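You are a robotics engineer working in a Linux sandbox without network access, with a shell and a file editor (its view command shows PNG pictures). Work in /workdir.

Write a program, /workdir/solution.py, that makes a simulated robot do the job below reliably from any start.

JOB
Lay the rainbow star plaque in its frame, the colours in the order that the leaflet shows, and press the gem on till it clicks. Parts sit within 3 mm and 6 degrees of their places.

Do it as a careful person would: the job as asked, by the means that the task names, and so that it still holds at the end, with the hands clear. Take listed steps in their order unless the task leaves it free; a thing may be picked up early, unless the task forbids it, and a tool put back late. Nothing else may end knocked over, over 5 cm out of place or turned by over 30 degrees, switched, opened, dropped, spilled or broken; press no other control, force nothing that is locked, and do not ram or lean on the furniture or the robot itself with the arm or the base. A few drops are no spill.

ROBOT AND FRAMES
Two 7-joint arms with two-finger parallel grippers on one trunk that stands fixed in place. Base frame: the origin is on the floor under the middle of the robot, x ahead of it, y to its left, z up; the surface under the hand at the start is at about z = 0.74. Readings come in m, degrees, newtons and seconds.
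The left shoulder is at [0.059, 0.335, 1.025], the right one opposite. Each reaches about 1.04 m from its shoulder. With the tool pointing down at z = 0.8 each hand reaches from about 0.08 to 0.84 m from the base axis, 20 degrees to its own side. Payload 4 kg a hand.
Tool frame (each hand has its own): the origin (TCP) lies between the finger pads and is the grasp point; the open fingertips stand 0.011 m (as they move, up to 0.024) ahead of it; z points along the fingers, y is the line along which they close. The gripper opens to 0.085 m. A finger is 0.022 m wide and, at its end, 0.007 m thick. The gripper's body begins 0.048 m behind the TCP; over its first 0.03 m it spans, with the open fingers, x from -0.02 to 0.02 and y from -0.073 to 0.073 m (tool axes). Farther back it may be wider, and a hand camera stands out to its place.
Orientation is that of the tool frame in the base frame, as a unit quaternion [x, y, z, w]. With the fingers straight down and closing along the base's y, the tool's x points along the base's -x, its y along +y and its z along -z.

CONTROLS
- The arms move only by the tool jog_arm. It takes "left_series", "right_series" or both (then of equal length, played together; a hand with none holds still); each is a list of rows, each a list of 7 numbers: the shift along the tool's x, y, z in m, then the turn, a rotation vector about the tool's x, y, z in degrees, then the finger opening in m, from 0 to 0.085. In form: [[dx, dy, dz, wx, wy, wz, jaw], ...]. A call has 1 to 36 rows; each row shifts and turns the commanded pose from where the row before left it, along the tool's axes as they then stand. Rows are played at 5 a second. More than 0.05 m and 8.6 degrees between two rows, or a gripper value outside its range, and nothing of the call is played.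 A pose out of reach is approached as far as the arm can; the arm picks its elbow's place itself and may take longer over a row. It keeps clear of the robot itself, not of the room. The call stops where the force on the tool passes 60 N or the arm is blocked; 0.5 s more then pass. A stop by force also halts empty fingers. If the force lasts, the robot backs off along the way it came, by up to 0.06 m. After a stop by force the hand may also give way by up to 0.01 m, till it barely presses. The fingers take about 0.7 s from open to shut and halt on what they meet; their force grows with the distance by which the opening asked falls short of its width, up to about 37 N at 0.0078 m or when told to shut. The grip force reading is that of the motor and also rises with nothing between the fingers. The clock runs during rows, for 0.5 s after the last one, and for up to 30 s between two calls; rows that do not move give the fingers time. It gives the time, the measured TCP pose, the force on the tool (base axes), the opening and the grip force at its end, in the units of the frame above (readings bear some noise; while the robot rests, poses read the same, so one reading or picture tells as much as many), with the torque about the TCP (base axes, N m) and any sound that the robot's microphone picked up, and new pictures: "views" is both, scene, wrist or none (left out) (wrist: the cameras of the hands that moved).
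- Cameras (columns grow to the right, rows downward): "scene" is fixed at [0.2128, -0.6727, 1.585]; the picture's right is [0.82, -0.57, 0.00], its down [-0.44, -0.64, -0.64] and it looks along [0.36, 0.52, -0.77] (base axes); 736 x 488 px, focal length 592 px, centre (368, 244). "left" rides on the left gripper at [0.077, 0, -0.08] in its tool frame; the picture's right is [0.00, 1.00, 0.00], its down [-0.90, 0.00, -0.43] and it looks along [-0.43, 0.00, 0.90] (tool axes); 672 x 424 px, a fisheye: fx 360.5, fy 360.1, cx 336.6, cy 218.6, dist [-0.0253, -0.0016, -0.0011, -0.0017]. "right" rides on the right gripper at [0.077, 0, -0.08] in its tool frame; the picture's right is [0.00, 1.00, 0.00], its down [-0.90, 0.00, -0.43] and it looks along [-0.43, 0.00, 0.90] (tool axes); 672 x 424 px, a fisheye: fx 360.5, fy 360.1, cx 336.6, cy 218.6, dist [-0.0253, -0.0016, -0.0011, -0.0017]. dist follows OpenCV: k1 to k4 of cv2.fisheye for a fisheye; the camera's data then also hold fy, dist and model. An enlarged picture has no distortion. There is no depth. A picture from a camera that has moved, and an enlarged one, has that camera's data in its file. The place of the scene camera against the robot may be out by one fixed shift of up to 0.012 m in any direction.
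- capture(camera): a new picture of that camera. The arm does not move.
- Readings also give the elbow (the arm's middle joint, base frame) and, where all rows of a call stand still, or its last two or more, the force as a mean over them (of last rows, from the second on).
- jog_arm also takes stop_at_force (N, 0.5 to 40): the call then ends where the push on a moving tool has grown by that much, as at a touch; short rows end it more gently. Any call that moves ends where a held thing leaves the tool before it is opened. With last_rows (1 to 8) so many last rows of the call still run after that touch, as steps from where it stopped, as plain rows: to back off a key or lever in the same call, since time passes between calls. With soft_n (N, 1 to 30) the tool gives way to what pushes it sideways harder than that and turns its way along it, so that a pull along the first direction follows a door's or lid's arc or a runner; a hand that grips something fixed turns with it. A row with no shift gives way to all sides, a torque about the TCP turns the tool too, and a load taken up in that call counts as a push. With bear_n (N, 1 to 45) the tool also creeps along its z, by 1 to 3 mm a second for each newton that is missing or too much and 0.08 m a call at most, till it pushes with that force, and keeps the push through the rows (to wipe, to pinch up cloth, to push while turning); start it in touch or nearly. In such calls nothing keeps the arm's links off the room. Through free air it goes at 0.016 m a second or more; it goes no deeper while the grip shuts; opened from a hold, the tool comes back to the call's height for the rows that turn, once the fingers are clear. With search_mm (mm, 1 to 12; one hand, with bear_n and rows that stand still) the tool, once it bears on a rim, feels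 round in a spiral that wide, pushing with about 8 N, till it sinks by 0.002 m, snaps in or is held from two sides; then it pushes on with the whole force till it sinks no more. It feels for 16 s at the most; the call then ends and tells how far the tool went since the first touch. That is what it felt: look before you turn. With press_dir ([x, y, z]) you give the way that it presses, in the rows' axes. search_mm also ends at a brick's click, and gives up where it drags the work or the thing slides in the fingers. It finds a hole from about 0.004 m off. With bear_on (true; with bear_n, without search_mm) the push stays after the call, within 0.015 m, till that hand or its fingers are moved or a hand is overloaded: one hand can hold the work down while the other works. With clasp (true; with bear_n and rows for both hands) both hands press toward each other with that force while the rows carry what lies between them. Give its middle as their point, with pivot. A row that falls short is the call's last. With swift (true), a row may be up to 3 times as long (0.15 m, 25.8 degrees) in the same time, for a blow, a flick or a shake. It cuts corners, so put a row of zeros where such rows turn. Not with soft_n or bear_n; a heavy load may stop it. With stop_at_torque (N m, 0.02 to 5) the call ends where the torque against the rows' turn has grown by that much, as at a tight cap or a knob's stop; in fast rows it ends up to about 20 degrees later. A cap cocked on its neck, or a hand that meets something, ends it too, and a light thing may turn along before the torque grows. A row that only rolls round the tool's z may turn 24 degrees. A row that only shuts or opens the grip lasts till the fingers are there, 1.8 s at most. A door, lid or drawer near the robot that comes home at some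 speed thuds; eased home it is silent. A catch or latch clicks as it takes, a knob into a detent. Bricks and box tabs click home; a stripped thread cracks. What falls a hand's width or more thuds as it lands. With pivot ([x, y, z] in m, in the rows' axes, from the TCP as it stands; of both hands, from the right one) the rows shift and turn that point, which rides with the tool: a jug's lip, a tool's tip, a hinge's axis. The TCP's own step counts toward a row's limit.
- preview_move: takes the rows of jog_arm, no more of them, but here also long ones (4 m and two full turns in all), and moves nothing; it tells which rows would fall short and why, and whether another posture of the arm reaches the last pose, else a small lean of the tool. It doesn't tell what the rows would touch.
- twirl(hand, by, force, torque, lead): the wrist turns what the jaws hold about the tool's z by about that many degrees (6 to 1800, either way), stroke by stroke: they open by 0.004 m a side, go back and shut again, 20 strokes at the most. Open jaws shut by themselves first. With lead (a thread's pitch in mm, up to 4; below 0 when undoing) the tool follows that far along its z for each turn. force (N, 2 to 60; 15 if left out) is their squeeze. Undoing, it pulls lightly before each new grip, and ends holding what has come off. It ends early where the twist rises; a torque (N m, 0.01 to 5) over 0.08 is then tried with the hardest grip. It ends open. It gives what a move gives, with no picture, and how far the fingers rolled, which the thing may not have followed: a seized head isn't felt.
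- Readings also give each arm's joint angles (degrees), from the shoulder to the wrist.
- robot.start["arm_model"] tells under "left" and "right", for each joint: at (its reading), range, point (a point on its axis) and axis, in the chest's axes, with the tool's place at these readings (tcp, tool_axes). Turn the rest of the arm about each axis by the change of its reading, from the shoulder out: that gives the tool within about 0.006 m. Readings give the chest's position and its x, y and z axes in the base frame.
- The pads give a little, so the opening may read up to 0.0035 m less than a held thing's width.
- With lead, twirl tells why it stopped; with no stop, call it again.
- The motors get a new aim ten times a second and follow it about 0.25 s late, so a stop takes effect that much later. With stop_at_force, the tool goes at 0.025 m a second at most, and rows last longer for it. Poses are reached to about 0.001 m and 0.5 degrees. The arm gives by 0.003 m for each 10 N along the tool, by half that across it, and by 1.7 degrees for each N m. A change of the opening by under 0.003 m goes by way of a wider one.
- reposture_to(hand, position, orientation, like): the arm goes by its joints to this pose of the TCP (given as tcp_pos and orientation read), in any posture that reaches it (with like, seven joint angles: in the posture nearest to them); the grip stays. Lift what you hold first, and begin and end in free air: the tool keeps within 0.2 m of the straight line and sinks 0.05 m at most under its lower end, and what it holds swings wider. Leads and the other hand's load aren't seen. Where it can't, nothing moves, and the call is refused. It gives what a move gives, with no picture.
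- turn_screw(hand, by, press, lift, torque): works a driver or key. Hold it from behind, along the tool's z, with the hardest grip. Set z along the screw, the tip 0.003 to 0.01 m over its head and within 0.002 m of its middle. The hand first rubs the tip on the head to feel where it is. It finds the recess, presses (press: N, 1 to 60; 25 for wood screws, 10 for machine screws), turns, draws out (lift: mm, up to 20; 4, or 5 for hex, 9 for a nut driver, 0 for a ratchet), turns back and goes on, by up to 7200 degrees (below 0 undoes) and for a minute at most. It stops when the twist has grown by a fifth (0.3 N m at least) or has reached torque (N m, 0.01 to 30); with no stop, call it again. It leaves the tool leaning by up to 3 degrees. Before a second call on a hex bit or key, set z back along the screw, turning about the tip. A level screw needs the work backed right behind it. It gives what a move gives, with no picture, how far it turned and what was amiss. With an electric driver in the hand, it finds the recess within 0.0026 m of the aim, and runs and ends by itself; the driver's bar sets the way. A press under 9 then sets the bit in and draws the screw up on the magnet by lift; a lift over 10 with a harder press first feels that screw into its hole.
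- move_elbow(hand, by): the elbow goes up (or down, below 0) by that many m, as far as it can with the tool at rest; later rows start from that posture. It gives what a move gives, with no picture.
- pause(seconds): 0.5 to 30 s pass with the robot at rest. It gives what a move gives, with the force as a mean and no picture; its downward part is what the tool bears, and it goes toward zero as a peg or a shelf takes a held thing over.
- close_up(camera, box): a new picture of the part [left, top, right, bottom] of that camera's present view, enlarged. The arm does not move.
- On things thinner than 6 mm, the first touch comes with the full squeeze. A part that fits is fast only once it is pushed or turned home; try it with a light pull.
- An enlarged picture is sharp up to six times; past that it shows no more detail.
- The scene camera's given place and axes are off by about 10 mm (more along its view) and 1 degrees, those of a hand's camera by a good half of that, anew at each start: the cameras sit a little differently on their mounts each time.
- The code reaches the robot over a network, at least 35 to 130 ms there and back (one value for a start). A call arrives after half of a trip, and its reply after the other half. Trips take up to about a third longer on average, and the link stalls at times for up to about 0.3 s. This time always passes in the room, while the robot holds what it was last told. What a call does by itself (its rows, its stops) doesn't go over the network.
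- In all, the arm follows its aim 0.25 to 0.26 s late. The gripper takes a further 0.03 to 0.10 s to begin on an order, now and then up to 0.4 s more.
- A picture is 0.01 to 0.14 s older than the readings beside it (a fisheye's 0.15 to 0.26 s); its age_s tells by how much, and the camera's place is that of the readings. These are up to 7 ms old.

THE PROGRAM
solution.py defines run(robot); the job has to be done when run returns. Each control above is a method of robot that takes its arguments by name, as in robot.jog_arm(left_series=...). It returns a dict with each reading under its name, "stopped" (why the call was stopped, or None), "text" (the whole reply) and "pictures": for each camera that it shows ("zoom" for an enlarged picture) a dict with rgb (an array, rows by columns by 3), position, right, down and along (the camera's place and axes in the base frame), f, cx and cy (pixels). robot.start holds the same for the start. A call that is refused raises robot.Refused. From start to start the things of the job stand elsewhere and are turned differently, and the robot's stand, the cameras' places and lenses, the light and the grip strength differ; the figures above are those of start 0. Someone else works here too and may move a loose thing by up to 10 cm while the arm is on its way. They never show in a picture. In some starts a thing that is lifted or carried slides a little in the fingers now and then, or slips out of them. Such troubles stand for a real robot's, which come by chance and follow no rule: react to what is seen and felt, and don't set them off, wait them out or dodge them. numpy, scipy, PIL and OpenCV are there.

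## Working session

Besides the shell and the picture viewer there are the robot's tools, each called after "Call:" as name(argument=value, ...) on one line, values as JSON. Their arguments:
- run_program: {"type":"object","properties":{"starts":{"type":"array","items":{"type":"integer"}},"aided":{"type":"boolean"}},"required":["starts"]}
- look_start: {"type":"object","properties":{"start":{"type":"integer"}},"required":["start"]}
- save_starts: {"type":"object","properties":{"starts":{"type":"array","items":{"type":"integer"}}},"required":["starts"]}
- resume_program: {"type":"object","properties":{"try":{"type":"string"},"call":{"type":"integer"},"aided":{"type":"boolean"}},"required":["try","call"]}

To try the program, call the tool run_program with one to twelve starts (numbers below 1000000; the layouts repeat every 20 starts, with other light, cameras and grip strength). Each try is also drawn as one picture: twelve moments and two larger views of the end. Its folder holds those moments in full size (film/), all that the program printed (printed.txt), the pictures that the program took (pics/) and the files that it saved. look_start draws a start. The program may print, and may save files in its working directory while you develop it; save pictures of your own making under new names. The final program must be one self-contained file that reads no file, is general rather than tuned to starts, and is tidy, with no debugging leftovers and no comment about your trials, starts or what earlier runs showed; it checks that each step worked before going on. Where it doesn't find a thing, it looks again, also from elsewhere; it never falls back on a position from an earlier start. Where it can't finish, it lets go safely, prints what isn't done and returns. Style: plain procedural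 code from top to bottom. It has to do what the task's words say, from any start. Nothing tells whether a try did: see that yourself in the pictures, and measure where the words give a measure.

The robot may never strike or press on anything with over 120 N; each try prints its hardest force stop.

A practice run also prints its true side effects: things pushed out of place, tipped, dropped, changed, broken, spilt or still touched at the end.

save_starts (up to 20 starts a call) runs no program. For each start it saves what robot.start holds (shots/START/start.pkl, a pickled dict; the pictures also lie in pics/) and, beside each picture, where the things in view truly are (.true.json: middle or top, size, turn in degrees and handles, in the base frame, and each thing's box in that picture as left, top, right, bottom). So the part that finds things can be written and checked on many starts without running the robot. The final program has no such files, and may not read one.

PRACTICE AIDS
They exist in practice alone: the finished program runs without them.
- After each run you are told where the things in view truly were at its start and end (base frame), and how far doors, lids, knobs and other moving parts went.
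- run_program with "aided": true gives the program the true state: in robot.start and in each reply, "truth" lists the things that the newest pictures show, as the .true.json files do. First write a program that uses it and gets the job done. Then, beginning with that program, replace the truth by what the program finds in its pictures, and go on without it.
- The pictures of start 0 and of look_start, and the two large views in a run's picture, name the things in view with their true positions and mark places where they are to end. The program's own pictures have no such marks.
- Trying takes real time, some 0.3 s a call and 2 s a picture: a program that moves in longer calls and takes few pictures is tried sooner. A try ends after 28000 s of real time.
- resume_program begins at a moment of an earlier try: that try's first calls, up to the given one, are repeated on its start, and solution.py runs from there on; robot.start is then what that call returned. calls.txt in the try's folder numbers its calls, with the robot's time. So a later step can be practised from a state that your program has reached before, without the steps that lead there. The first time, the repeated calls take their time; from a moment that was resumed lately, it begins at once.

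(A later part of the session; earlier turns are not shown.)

```bash
cd /workdir; ls; ls dev runs; cat dev/base.py; cat dev/explore5.py
```

```text
dev
pics
runs
shots
solution.py
start0
dev:
base.py
explore1.py
explore2.py
explore3.py
explore4.py
explore5.py
metro.py
mont.py
tilemeas.py

runs:
002_start0
003_start0
004_start0
005_start0
006_start0
007_start21
007_start25
007_start27
007_start28
007_start29
007_start32
007_start34
007_start35
007_start38
007_start39
import numpy as np, pickle, time
from PIL import Image
from scipy.spatial.transform import Rotation as Rot
np.set_printoptions(suppress=True,linewidth=200)
DOWN = np.diag([-1.,1.,-1.])
S={'left':0.085,'right':0.085}; DATA={}
def pose(h):
    r=S['r']; return np.array(r[h+'_tcp_pos']), Rot.from_quat(r[h+'_orientation']).as_matrix()
def ori(yaw,tilt=0,roll=0):
    return Rot.from_euler('z',yaw,degrees=True).as_matrix()@Rot.from_euler('y',-tilt,degrees=True).as_matrix()@Rot.from_euler('x',roll,degrees=True).as_matrix()@DOWN
def rep(h,p,R,tag):
    p1,R1=pose(h);r=S['r']
    print(tag,h,p1,'err',np.round((p1-p)*1000,2),np.round(np.degrees(Rot.from_matrix(R1@R.T).as_rotvec()),2),r['stopped'],'F',r[h+'_force'],r[h+'_gripper_width'],r[h+'_gripper_force'],'t',r['t'])
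def go(h,way,jaw=None,still=2,step=0.04,tag='',**kw):
    if jaw is not None: S[h]=jaw
    p0,R0=pose(h); rows=[]
    for p,R in way:
        p=np.array(p,float)
        rv=Rot.from_matrix(R0.T@R).as_rotvec()
        n=int(max(1,np.ceil(np.linalg.norm(p-p0)/step),np.ceil(np.degrees(np.linalg.norm(rv))/8)))
        Rc=R0
        for i in range(n):
            rows.append([*(Rc.T@(p-p0)/n),*np.degrees(rv/n),S[h]]); Rc=Rc@Rot.from_rotvec(rv/n).as_matrix()
        p0,R0=p,R
    rows+=[[0]*6+[S[h]]]*still
    S['r']=S['robot'].jog_arm(**{h+'_series':[[float(v) for v in r] for r in rows]},**kw)
    rep(h,p,R,tag)
    return S['r']
def move(h,p,R,jaw=None,**kw): return go(h,[(p,R)],jaw,**kw)
def jaw(h,w,n=3):
    S[h]=w; S['r']=S['robot'].jog_arm(**{h+'_series':[[0]*6+[w]]*n}); rep(h,*pose(h),'jaw')
def zoom(h,box,name):
    r=S['robot'].close_up(camera=h,box=box); p=r['pictures']['zoom']
    Image.fromarray(p['rgb']).save(name+'.png'); DATA[name]=(h,{k:v for k,v in S['r'].items() if k!='pictures'},p)
    pickle.dump(DATA,open('data.pkl','wb'))
def cap(h,name):
    r=S['robot'].capture(camera=h); p=r['pictures'][h]
    Image.fromarray(p['rgb']).save(name+'.png'); DATA[name]=(h,{k:v for k,v in S['r'].items() if k!='pictures'},p)
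    pickle.dump(DATA,open('data.pkl','wb'))
def run(robot):
    S['r']=robot.start; S['robot']=robot
    T={}
    def note(r):
        for t in r.get('truth',[]): T[(t['name'],tuple(t['centre']))]=t
    note(robot.start)
    F=np.array([t for t in T.values() if t['name']=='plaque frame'][0]['centre'])
    def snap(h,name):
        r=robot.capture(camera=h); note(r); DATA[name]=(h,{k:v for k,v in S['r'].items() if k!='pictures'},r['pictures'][h])
    for h,s in (('left',1),('right',-1)):
        move(h,[0.45,0.28*s,1.12],ori(0,-4),still=3)
    for h,s in (('left',1),('right',-1)):
        snap(h,h+'A')
    for h,s in (('left',1),('right',-1)):
        move(h,[0.58,0.22*s,1.10],ori(0,5),0.0,still=3); snap(h,h+'B')
        move(h,[0.38,0.42*s,1.05],ori(15*s),0.085)
    for h,s in (('left',1),('right',-1)):
        for k,(yaw,tilt,d) in enumerate([(0,25,0.26),(-30,10,0.21),(20,0,0.19),(75,0,0.21),(30,20,0.2)]):
            R=ori(yaw*s,tilt)
            p=np.array([F[0],F[1],0.755])-R@(np.array([0.077,0,-0.08])+np.array([-0.43,0,0.903])*d)
            if k==0: p+=[0.06,0,0.05]
            move(h,p,R,still=3)
            r=robot.close_up(camera=h,box=[124,0,548,424]); note(r)
            DATA[h+str(k)]=(h,{k:v for k,v in S['r'].items() if k!='pictures'},r['pictures']['zoom'])
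        move(h,[0.38,0.42*s,1.05],ori(15*s),0.085)
    pickle.dump((DATA,list(T.values())),open('data.pkl','wb'))
```

```bash
cd /workdir; cat dev/metro.py; cat dev/tilemeas.py; cat dev/mont.py
```

```text
import numpy as np, pickle, cv2, sys
from scipy.spatial.transform import Rotation as Rot
from scipy.optimize import least_squares
from scipy.ndimage import map_coordinates, gaussian_filter1d
D=pickle.load(open('runs/004_start0/data.pkl','rb'))
def cam(p,c):
    R=np.array([p['right'],p['down'],p['along']]).T
    u,_,v=np.linalg.svd(R);R=u@v
    return p['position']+R@c[:3], R@Rot.from_rotvec(c[3:]).as_matrix()
def proj(p,c,X):
    o,R=cam(p,c); q=(X-o)@R
    return q[...,:2]/q[...,2:]*p['f']+[p['cx'],p['cy']]
def hexa(fp,A,z):
    a=fp[2]+np.radians(30+60*np.arange(6)); r=A/np.cos(np.pi/6)
    return np.c_[fp[0]+r*np.cos(a),fp[1]+r*np.sin(a),np.full(6,z)]
def edges(x,p,c):
    fp=x[:3];zt,Ao,Ai,zf=x[3:7]
    out=[]
    for kind,(A,z) in enumerate([(Ao,zt),(Ai,zt),(Ai,zf)]):
        H=hexa(fp,A,z)
        for k in range(6): out.append((kind,k,H[k-1],H[k]))
    return out
def search(p,c,x,L):
    im=(p['rgb'].astype(np.float32)/255)**2.2
    o,_=cam(p,c); obs=[]
    for i,(kind,k,A,B) in enumerate(edges(x,p,c)):
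        n=np.array([np.cos(x[2]+np.radians(60*k)),np.sin(x[2]+np.radians(60*k)),0])
        side=(o-A)@n
        if kind==0 and side>-0.003: continue
        if kind>=1 and side>-0.035 and not (kind==1 and side>0.004): continue
        a,b=proj(p,c,np.array([A,B])); t=(b-a)/np.linalg.norm(b-a); nn=np.array([-t[1],t[0]])
        if nn@(proj(p,c,A+n*0.001)-a)<0: nn=-nn
        for s in np.linspace(0.12,0.88,8):
            m=a+(b-a)*s; off=np.arange(-L,L+.01,0.25)
            P=m+off[:,None,None]*nn+np.arange(-5,6)[None,:,None]*t
            if P.min()<0 or P.max()>671: continue
            pr=np.stack([map_coordinates(im[...,j],[P[...,1],P[...,0]],order=1).mean(1) for j in range(3)],1)**(1/2.2)
            g=gaussian_filter1d(pr,3,axis=0,order=1)
            if kind==0: sc=g[:,2]
            elif kind==2 or side>0: sc=-g[:,0]-g[:,1]
            else: sc=g[:,0]+g[:,1]
            j=np.argmax(sc[1:-1])+1
            d=0.5*(sc[j-1]-sc[j+1])/(sc[j-1]-2*sc[j]+sc[j+1])
            if abs(d)<1: obs.append((i,m+nn*(off[j]+d*.25),side))
    return obs
def res(p,c,x,obs):
    E=edges(x,p,c); P=proj(p,c,np.array([[e[2],e[3]] for e in E]))
    i=np.array([o[0] for o in obs]);m=np.array([o[1] for o in obs])
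    a=P[i,0];t=P[i,1]-a;t/=np.linalg.norm(t,axis=1)[:,None]
    return (m-a)[:,0]*t[:,1]-(m-a)[:,1]*t[:,0]
x=np.r_[0.614,-0.08,0,0.754,0.0815,0.070,0.747,np.zeros(12)]
C=lambda x,h: x[7:13] if h=='left' else x[13:19]
for L in (25,15,8,4,3):
    O=[search(p,C(x,h),x,L) for h,r,p in D]
    f=lambda x: np.concatenate([res(p,C(x,h),x,o) for (h,r,p),o in zip(D,O)])
    s=least_squares(f,x,loss='soft_l1',f_scale=0.5,x_scale=1e-3); x=s.x
    print(L,np.round(x[:7]*1000,2),np.median(abs(s.fun)),np.std(s.fun))
print(np.round(x[7:]*1000,2).reshape(2,6))
for (h,r,p),o in zip(D,O):
    f=lambda y: res(p,C(x,h),np.r_[y,x[4:7]] if 0 else np.r_[y[:4],x[4:6],x[6]+y[3]-x[3]],o)
    s=least_squares(f,x[:4],loss='soft_l1',f_scale=0.5,x_scale=1e-3)
    Rt=Rot.from_quat(r[h+'_orientation']).as_matrix(); oo,R=cam(p,np.zeros(6))
    print(h,np.round((s.x-x[:4])*1000,2),np.median(abs(s.fun)).round(2),np.round(Rt.T@(oo-r[h+'_tcp_pos'])*1000,2),np.round(Rot.from_matrix(Rt.T@R).as_rotvec(degrees=True),2))
for kind in range(3):
  for sg in (-1,1):
    v=np.concatenate([res(p,C(x,h),x,o)[[(q[0]//6==kind and q[2]*sg>0) for q in o]] for (h,r,p),o in zip(D,O)])
    if len(v): print(kind,sg,len(v),np.median(v),np.std(v))
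print('--- free poses')
def refit(tag,D2,fs=False):
    global proj
    x0=np.r_[x,0,0]
    def pp(p,h,y):
        q=dict(p); k=1+y[19 if h=='left' else 20]*fs; q['f']=p['f']*k; return q
    f=lambda y: np.concatenate([res(pp(p,h,y),C(y,h),y,o) for (h,r,p),o in zip(D2,O)])
    s=least_squares(f,x0,loss='soft_l1',f_scale=0.5,x_scale=1e-3); y=s.x
    print(tag,np.round(y*1000,2),np.median(abs(s.fun)),np.std(s.fun))
    out=[]
    for (h,r,p),o in zip(D2,O):
        f=lambda u: res(pp(p,h,y),C(y,h),np.r_[u[:4],y[4:6],y[6]+u[3]-y[3]],o)
        s=least_squares(f,y[:4],loss='soft_l1',f_scale=0.5,x_scale=1e-3)
        out.append((s.x-y[:4])*1000)
    print(np.round(out,2).T, np.std(out,0))
np.set_printoptions(suppress=True,linewidth=200)
refit('cam+f',D,True)
Rc=np.array([[0,1,0],[-0.9028,0,-0.43],[-0.43,0,0.9028]]).T
D2=[]
for h,r,p in D:
    q=dict(p);Rt=Rot.from_quat(r[h+'_orientation']).as_matrix()
    q['position']=np.array(r[h+'_tcp_pos'])+Rt@[0.077,0,-0.08]; q['right'],q['down'],q['along']=(Rt@Rc).T
    D2.append((h,r,q))
refit('tcp',D2)
D3=[]
for h,r,p in D:
    q=dict(p);Rt=np.array([p['right'],p['down'],p['along']]).T@Rc.T
    q['position']=np.array(r[h+'_tcp_pos'])+Rt@[0.077,0,-0.08]
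    D3.append((h,r,q))
    print(np.round((q['position']-p['position'])*1000,2),np.round(Rt.T@(q['position']-p['position'])*1000,2), r[h+'_tcp_pos'],r[h+'_joint angles'])
refit('tcp pos, cam axes',D3)
refit('tcp pos, cam axes, f',D3,True)
print('--- per arm')
for tag,DD in (('cam',D),('tcp',D3),('mean',[(h,r,dict(p,position=(p['position']+q['position'])/2)) for (h,r,p),(_,_,q) in zip(D,D3)])):
  for H in ('left','right'):
    sel=[(p,o) for (h,r,p),o in zip(DD,O) if h==H]
    f=lambda y: np.concatenate([res(p,y[7:13],y,o) for p,o in sel])
    s=least_squares(f,np.r_[x[:7],C(x,H)],loss='soft_l1',f_scale=0.5,x_scale=1e-3); y=s.x
    out=[]
    for p,o in sel:
        s2=least_squares(lambda u: res(p,y[7:13],np.r_[u[:4],y[4:6],y[6]+u[3]-y[3]],o),y[:4],loss='soft_l1',f_scale=0.5,x_scale=1e-3)
        out.append((s2.x-y[:4])*1000)
    print(tag,H,np.round(y*1000,2),np.median(abs(s.fun)).round(3),np.std(out,0).round(2))
import numpy as np, pickle, cv2
from scipy.spatial.transform import Rotation as Rot
from scipy.ndimage import map_coordinates
D=pickle.load(open('runs/005_start0/data.pkl','rb'))
Rc=np.array([[0,1,0],[-0.9028,0,-0.43],[-0.43,0,0.9028]]).T
c=np.array([0.85,-5.22,-3.16,0.32,-6.3,-0.69])/1000
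ax=[0,1,2];out=[]
for a,(n,ctr,yaw,z) in zip(ax,[('w0',(0.514,-0.245),-28,0.753),('w1',(0.514,-0.245),-28,0.753),('w9',(0.612,-0.145),0,0.763)]):
    h,r,p=D[n]; R=np.array([p['right'],p['down'],p['along']]).T
    o=np.array(r[h+'_tcp_pos'])+R@Rc.T@[0.077,0,-0.08]+R@c[:3]; R=R@Rot.from_rotvec(c[3:]).as_matrix()
    u,v=np.meshgrid(np.arange(-30,30,.1),np.arange(-40,40,.1)); Y=np.radians(yaw)
    X=np.stack([ctr[0]+(v*np.cos(Y)-u*np.sin(Y))/1000,ctr[1]+(v*np.sin(Y)+u*np.cos(Y))/1000,0*u+z],-1)
    q=(X-o)@R; P=q[...,:2]/q[...,2:]*p['f']+[p['cx'],p['cy']]
    im=cv2.remap(p['rgb'],P[...,0].astype('f4'),P[...,1].astype('f4'),cv2.INTER_CUBIC)
    g=im[...,2].astype(float)
    for ang in (60,120,240,300):
        nn=np.array([np.sin(np.radians(ang)),np.cos(np.radians(ang))]); t=np.array([nn[1],-nn[0]])
        d=np.arange(14,20,.05); mid=np.array([np.sign(nn[0])*10,np.sign(nn[1])*17.3]); s0=mid@t
        P=d[:,None,None]*nn+(s0+np.arange(-10,10,.2))[None,:,None]*t
        pr=np.gradient(map_coordinates(g,[(P[...,1]+40)*10,(P[...,0]+30)*10],order=1).mean(1))
        print(n,ang,round(d[np.argmin(pr)],2),round(pr.min(),1))
    cv2.polylines(im,[((np.array([[0,34.64],[20,0],[0,-34.64],[-20,0]])+[30,40])*10).astype(int)],True,(255,0,0),1); out.append(im)
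cv2.imwrite('pics/m.png',np.hstack(out)[...,::-1])
import sys
from PIL import Image
out=sys.argv[1]; cols=int(sys.argv[2]); ims=[Image.open(f).convert('RGB') for f in sys.argv[3:]]
w=max(i.width for i in ims);h=max(i.height for i in ims)
M=Image.new('RGB',(w*cols,h*((len(ims)+cols-1)//cols)))
for k,i in enumerate(ims): M.paste(i,(w*(k%cols),h*(k//cols)))
M.save(out)
```

```bash
cd /workdir; mkdir -p pics/s; cat > dev/dump7.py <<'E'
import pickle,glob,numpy as np
from PIL import Image
for s in (21,25,27,28,29,32,34,35,38,39):
    D,T=pickle.load(open(f'runs/007_start{s}/data.pkl','rb'))
    for n,(h,r,p) in D.items(): Image.fromarray(p['rgb']).save(f'pics/s/{s}_{n}.png')
D,T=pickle.load(open(f'runs/007_start21/data.pkl','rb'))
print({k:(v if k!='rgb' else v.shape) for k,v in D['leftA'][2].items()})
print({k:(v if k!='rgb' else v.shape) for k,v in D['left0'][2].items()})
print(D['left0'][1])
for t in T: print(t)
E
python3 dev/dump7.py; cd pics/s; python3 ../../dev/mont.py ../m.png 2 21_leftA.png 21_rightA.png 21_leftB.png 21_rightB.png 32_leftA.png 32_rightA.png 32_leftB.png 32_rightB.png
```

```text
{'position': array([0.3777, 0.2807, 1.2045]), 'right': array([ 0.0025,  1.    , -0.001 ]), 'down': array([ 0.9289, -0.0019,  0.3704]), 'along': array([ 0.3704, -0.0019, -0.9289]), 'f': 360.5, 'cx': 336.6, 'cy': 218.6, 'fy': 360.1, 'dist': array([-0.0253, -0.0016, -0.0011, -0.0017]), 'model': 'fisheye', 'age_s': 0.25, 'rgb': (424, 672, 3)}
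{'position': array([ 0.5335, -0.0384,  0.9706]), 'right': array([0.0017, 1.    , 0.0013]), 'down': array([ 0.6347, -0.002 ,  0.7728]), 'along': array([ 7.728e-01, -4.000e-04, -6.347e-01]), 'f': 413.2, 'cx': 337.1, 'cy': 350.3, 'age_s': 0.228, 'rgb': (672, 672, 3)}
{'stopped': None, 'text': "t: 17.4\nleft_tcp_pos: [0.6371, -0.0386, 0.9312]\nleft_orientation: [0.0, 0.976, 0.0, 0.217]\nleft_force: [0.0, 0.8, 0.1]\nleft_mean force: [0.49, -0.16, -0.16]\nleft_moment: [0.02, 0.02, 0.0]\nleft_gripper_width: 0.0851\nleft_gripper_force: 0.0\nleft_joint angles: [24.0, 47.4, -32.2, 68.4, 48.8, 58.5, 113.7]\nleft_elbow: [0.3408, 0.2117, 1.3117]\nright_tcp_pos: [0.3799, -0.4199, 1.0496]\nright_orientation: [0.13, 0.992, -0.002, 0.0]\nright_force: [0.6, 0.3, 0.5]\nright_mean force: [0.12, 0.17, -0.07]\nright_moment: [-0.01, 0.02, -0.03]\nright_gripper_width: 0.085\nright_gripper_force: 0.0\nright_joint angles: [-77.3, 34.0, -98.2, 100.2, 33.9, 86.2, 140.0]\nright_elbow: [0.0981, -0.5598, 1.3767]\nleft joints allow a turn about the tool's z of: [70.0, -350.0]\nchest position: [-0.0001, -0.0, 1.0247]\nchest axes: [[1.0, 0.0, 0.0], [0.0, 1.0, 0.0], [0.0, 0.0, 1.0]]", 't': 17.4, 'left_tcp_pos': [0.6371, -0.0386, 0.9312], 'left_orientation': [0.0, 0.976, 0.0, 0.217], 'left_force': [0.0, 0.8, 0.1], 'left_mean force': [0.49, -0.16, -0.16], 'left_moment': [0.02, 0.02, 0.0], 'left_gripper_width': 0.0851, 'left_gripper_force': 0.0, 'left_joint angles': [24.0, 47.4, -32.2, 68.4, 48.8, 58.5, 113.7], 'left_elbow': [0.3408, 0.2117, 1.3117], 'right_tcp_pos': [0.3799, -0.4199, 1.0496], 'right_orientation': [0.13, 0.992, -0.002, 0.0], 'right_force': [0.6, 0.3, 0.5], 'right_mean force': [0.12, 0.17, -0.07], 'right_moment': [-0.01, 0.02, -0.03], 'right_gripper_width': 0.085, 'right_gripper_force': 0.0,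 'right_joint angles': [-77.3, 34.0, -98.2, 100.2, 33.9, 86.2, 140.0], 'right_elbow': [0.0981, -0.5598, 1.3767], "left joints allow a turn about the tool's z of": [70.0, -350.0], 'chest position': [-0.0001, -0.0, 1.0247], 'chest axes': [[1.0, 0.0, 0.0], [0.0, 1.0, 0.0], [0.0, 0.0, 1.0]], 'truth': [{'name': 'plaque frame', 'centre': [0.674, -0.04, 0.759], 'size': [0.188, 0.163, 0.038], 'yaw': 83.0, 'tilt': 0, 'foot_top_z': [0.74, 0.778]}, {'name': 'low diamond tile', 'centre': [0.478, 0.204, 0.746], 'size': [0.062, 0.039, 0.013], 'yaw': 129.0, 'tilt': 0, 'foot_top_z': [0.74, 0.753]}, {'name': 'tall diamond tile', 'centre': [0.712, 0.161, 0.75], 'size': [0.062, 0.039, 0.021], 'yaw': 90.0, 'tilt': 0, 'foot_top_z': [0.74, 0.761]}, {'name': 'low diamond tile', 'centre': [0.489, -0.067, 0.746], 'size': [0.062, 0.039, 0.013], 'yaw': 38.0, 'tilt': 0, 'foot_top_z': [0.74, 0.753]}, {'name': 'tall diamond tile', 'centre': [0.633, -0.286, 0.75], 'size': [0.062, 0.039, 0.021], 'yaw': -141.0, 'tilt': 0, 'foot_top_z': [0.74, 0.761]}, {'name': 'low diamond tile', 'centre': [0.492, 0.028, 0.746], 'size': [0.062, 0.039, 0.013], 'yaw': -74.0, 'tilt': 0, 'foot_top_z': [0.74, 0.753]}, {'name': 'tall diamond tile', 'centre': [0.592, 0.223, 0.75], 'size': [0.062, 0.039, 0.021], 'yaw': 15.0, 'tilt': 0, 'foot_top_z': [0.74, 0.761]}, {'name': 'low diamond tile', 'centre': [0.518, -0.233, 0.746], 'size': [0.062, 0.039, 0.013], 'yaw': 84.0, 'tilt': 0, 'foot_top_z': [0.74, 0.753]}, {'name': 'tall diamond tile', 'centre': [0.735, -0.262, 0.75], 'size': [0.062, 0.039, 0.021], 'yaw': 123.0, 'tilt': 0, 'foot_top_z': [0.74, 0.761]}, {'name': 'low diamond tile', 'centre': [0.645, -0.208, 0.746], 'size': [0.062, 0.039, 0.013], 'yaw': -13.0, 'tilt': 0, 'foot_top_z': [0.74, 0.753]}, {'name': 'tall diamond tile',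 'centre': [0.752, 0.249, 0.75], 'size': [0.062, 0.039, 0.021], 'yaw': -130.0, 'tilt': 0, 'foot_top_z': [0.74, 0.761]}, {'name': 'low diamond tile', 'centre': [0.506, -0.381, 0.746], 'size': [0.062, 0.039, 0.013], 'yaw': -171.0, 'tilt': 0, 'foot_top_z': [0.74, 0.753]}, {'name': 'tall diamond tile', 'centre': [0.482, -0.152, 0.75], 'size': [0.062, 0.039, 0.021], 'yaw': -7.0, 'tilt': 0, 'foot_top_z': [0.74, 0.761]}, {'name': 'centre gem', 'centre': [0.578, -0.401, 0.748], 'size': [0.026, 0.026, 0.016], 'yaw': -64.0, 'tilt': 0, 'foot_top_z': [0.74, 0.756]}, {'name': 'leaflet', 'centre': [0.899, -0.017, 0.873], 'size': [0.42, 0.193, 0.265], 'yaw': -91.0, 'tilt': 0, 'foot_top_z': [0.74, 1.005]}, {'name': 'thumb nut', 'centre': [0.534, -0.465, 0.745], 'size': [0.022, 0.022, 0.011], 'yaw': -90.0, 'tilt': 0, 'foot_top_z': [0.74, 0.751]}]}
{'name': 'plaque frame', 'centre': [0.674, -0.04, 0.759], 'size': [0.188, 0.163, 0.038], 'yaw': 83.0, 'tilt': 0, 'foot_top_z': [0.74, 0.778]}
{'name': 'low diamond tile', 'centre': [0.478, 0.204, 0.746], 'size': [0.062, 0.039, 0.013], 'yaw': 129.0, 'tilt': 0, 'foot_top_z': [0.74, 0.753]}
{'name': 'tall diamond tile', 'centre': [0.712, 0.161, 0.75], 'size': [0.062, 0.039, 0.021], 'yaw': 90.0, 'tilt': 0, 'foot_top_z': [0.74, 0.761]}
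{'name': 'low diamond tile', 'centre': [0.489, -0.067, 0.746], 'size': [0.062, 0.039, 0.013], 'yaw': 38.0, 'tilt': 0, 'foot_top_z': [0.74, 0.753]}
{'name': 'tall diamond tile', 'centre': [0.633, -0.286, 0.75], 'size': [0.062, 0.039, 0.021], 'yaw': -141.0, 'tilt': 0, 'foot_top_z': [0.74, 0.761]}
{'name': 'low diamond tile', 'centre': [0.492, 0.028, 0.746], 'size': [0.062, 0.039, 0.013], 'yaw': -74.0, 'tilt': 0, 'foot_top_z': [0.74, 0.753]}
{'name': 'tall diamond tile', 'centre': [0.592, 0.223, 0.75], 'size': [0.062, 0.039, 0.021], 'yaw': 15.0, 'tilt': 0, 'foot_top_z': [0.74, 0.761]}
{'name': 'low diamond tile', 'centre': [0.518, -0.233, 0.746], 'size': [0.062, 0.039, 0.013], 'yaw': 84.0, 'tilt': 0, 'foot_top_z': [0.74, 0.753]}
{'name': 'tall diamond tile', 'centre': [0.735, -0.262, 0.75], 'size': [0.062, 0.039, 0.021], 'yaw': 123.0, 'tilt': 0, 'foot_top_z': [0.74, 0.761]}
{'name': 'low diamond tile', 'centre': [0.645, -0.208, 0.746], 'size': [0.062, 0.039, 0.013], 'yaw': -13.0, 'tilt': 0, 'foot_top_z': [0.74, 0.753]}
{'name': 'tall diamond tile', 'centre': [0.752, 0.249, 0.75], 'size': [0.062, 0.039, 0.021], 'yaw': -130.0, 'tilt': 0, 'foot_top_z': [0.74, 0.761]}
{'name': 'low diamond tile', 'centre': [0.506, -0.381, 0.746], 'size': [0.062, 0.039, 0.013], 'yaw': -171.0, 'tilt': 0, 'foot_top_z': [0.74, 0.753]}
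{'name': 'tall diamond tile', 'centre': [0.482, -0.152, 0.75], 'size': [0.062, 0.039, 0.021], 'yaw': -7.0, 'tilt': 0, 'foot_top_z': [0.74, 0.761]}
{'name': 'centre gem', 'centre': [0.578, -0.401, 0.748], 'size': [0.026, 0.026, 0.016], 'yaw': -64.0, 'tilt': 0, 'foot_top_z': [0.74, 0.756]}
{'name': 'faceted bead', 'centre': [0.559, 0.374, 0.76], 'size': [0.017, 0.02, 0.015], 'yaw': -90.0, 'tilt': 0, 'foot_top_z': [0.753, 0.768]}
{'name': 'large bead', 'centre': [0.609, 0.374, 0.763], 'size': [0.022, 0.022, 0.019], 'yaw': -90.0, 'tilt': 0, 'foot_top_z': [0.753, 0.772]}
{'name': 'round bead', 'centre': [0.559, 0.426, 0.76], 'size': [0.017, 0.017, 0.014], 'yaw': -90.0, 'tilt': 0, 'foot_top_z': [0.753, 0.767]}
{'name': 'leaflet', 'centre': [0.899, -0.017, 0.873], 'size': [0.42, 0.193, 0.265], 'yaw': -91.0, 'tilt': 0, 'foot_top_z': [0.74, 1.005]}
{'name': 'thumb nut', 'centre': [0.534, -0.465, 0.745], 'size': [0.022, 0.022, 0.011], 'yaw': -90.0, 'tilt': 0, 'foot_top_z': [0.74, 0.751]}
```

View /workdir/pics/m.png

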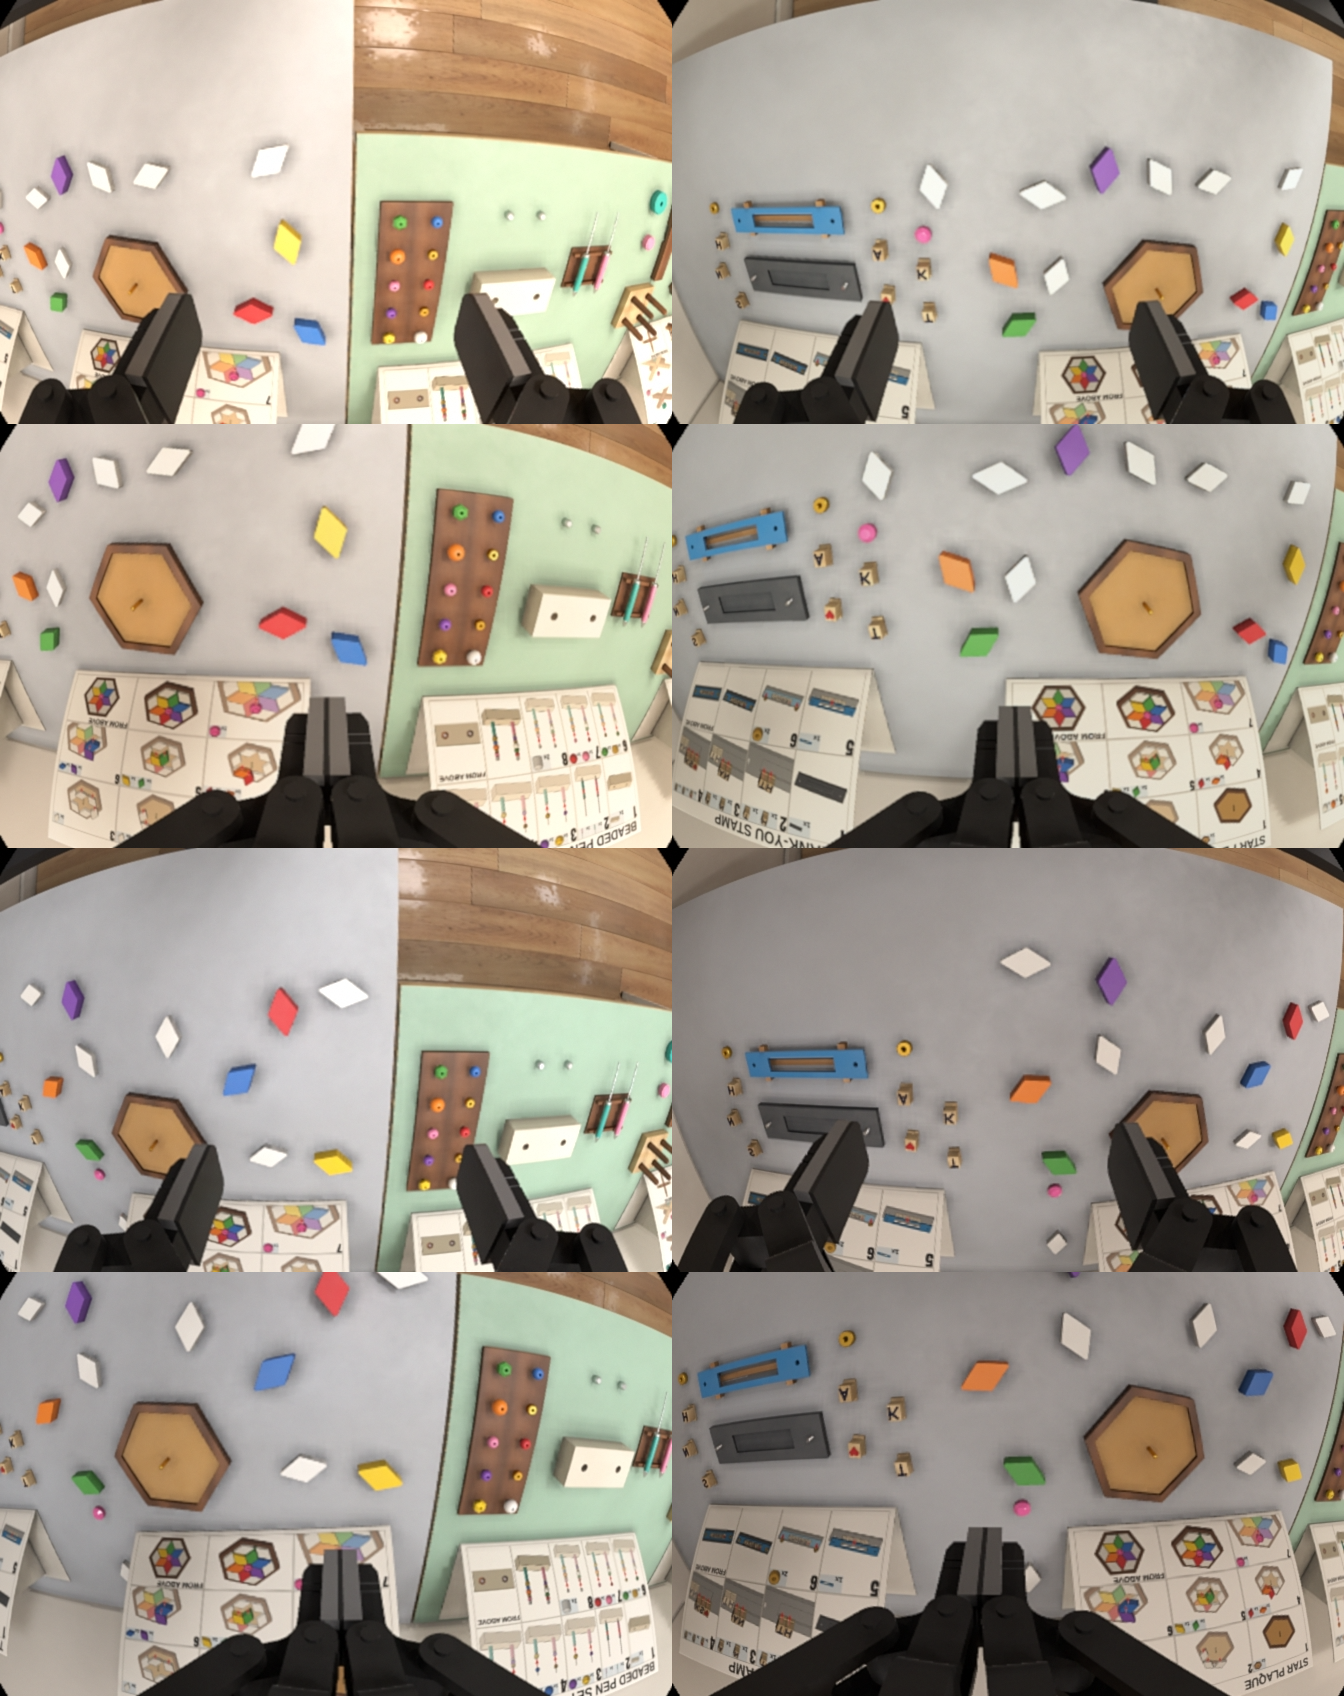

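```bash
cd /workdir/pics/s; python3 - <<'E'
from PIL import Image
S=(21,25,27,28,29,32,34,35,38,39)
M=Image.new('RGB',(672*3,400*4))
for k,s in enumerate(S):
    im=Image.open(f'{s}_{"left" if k%2 else "right"}0.png').rotate(180)
    M.paste(im.crop((0,100,672,500)),(672*(k%3),400*(k//3)))
M.save('../m.png')
E
python3 ../../dev/mont.py ../m2.png 3 21_left0.png 21_left1.png 21_left2.png 21_left3.png 21_left4.png 32_right4.png
```

```text
(no output)
```

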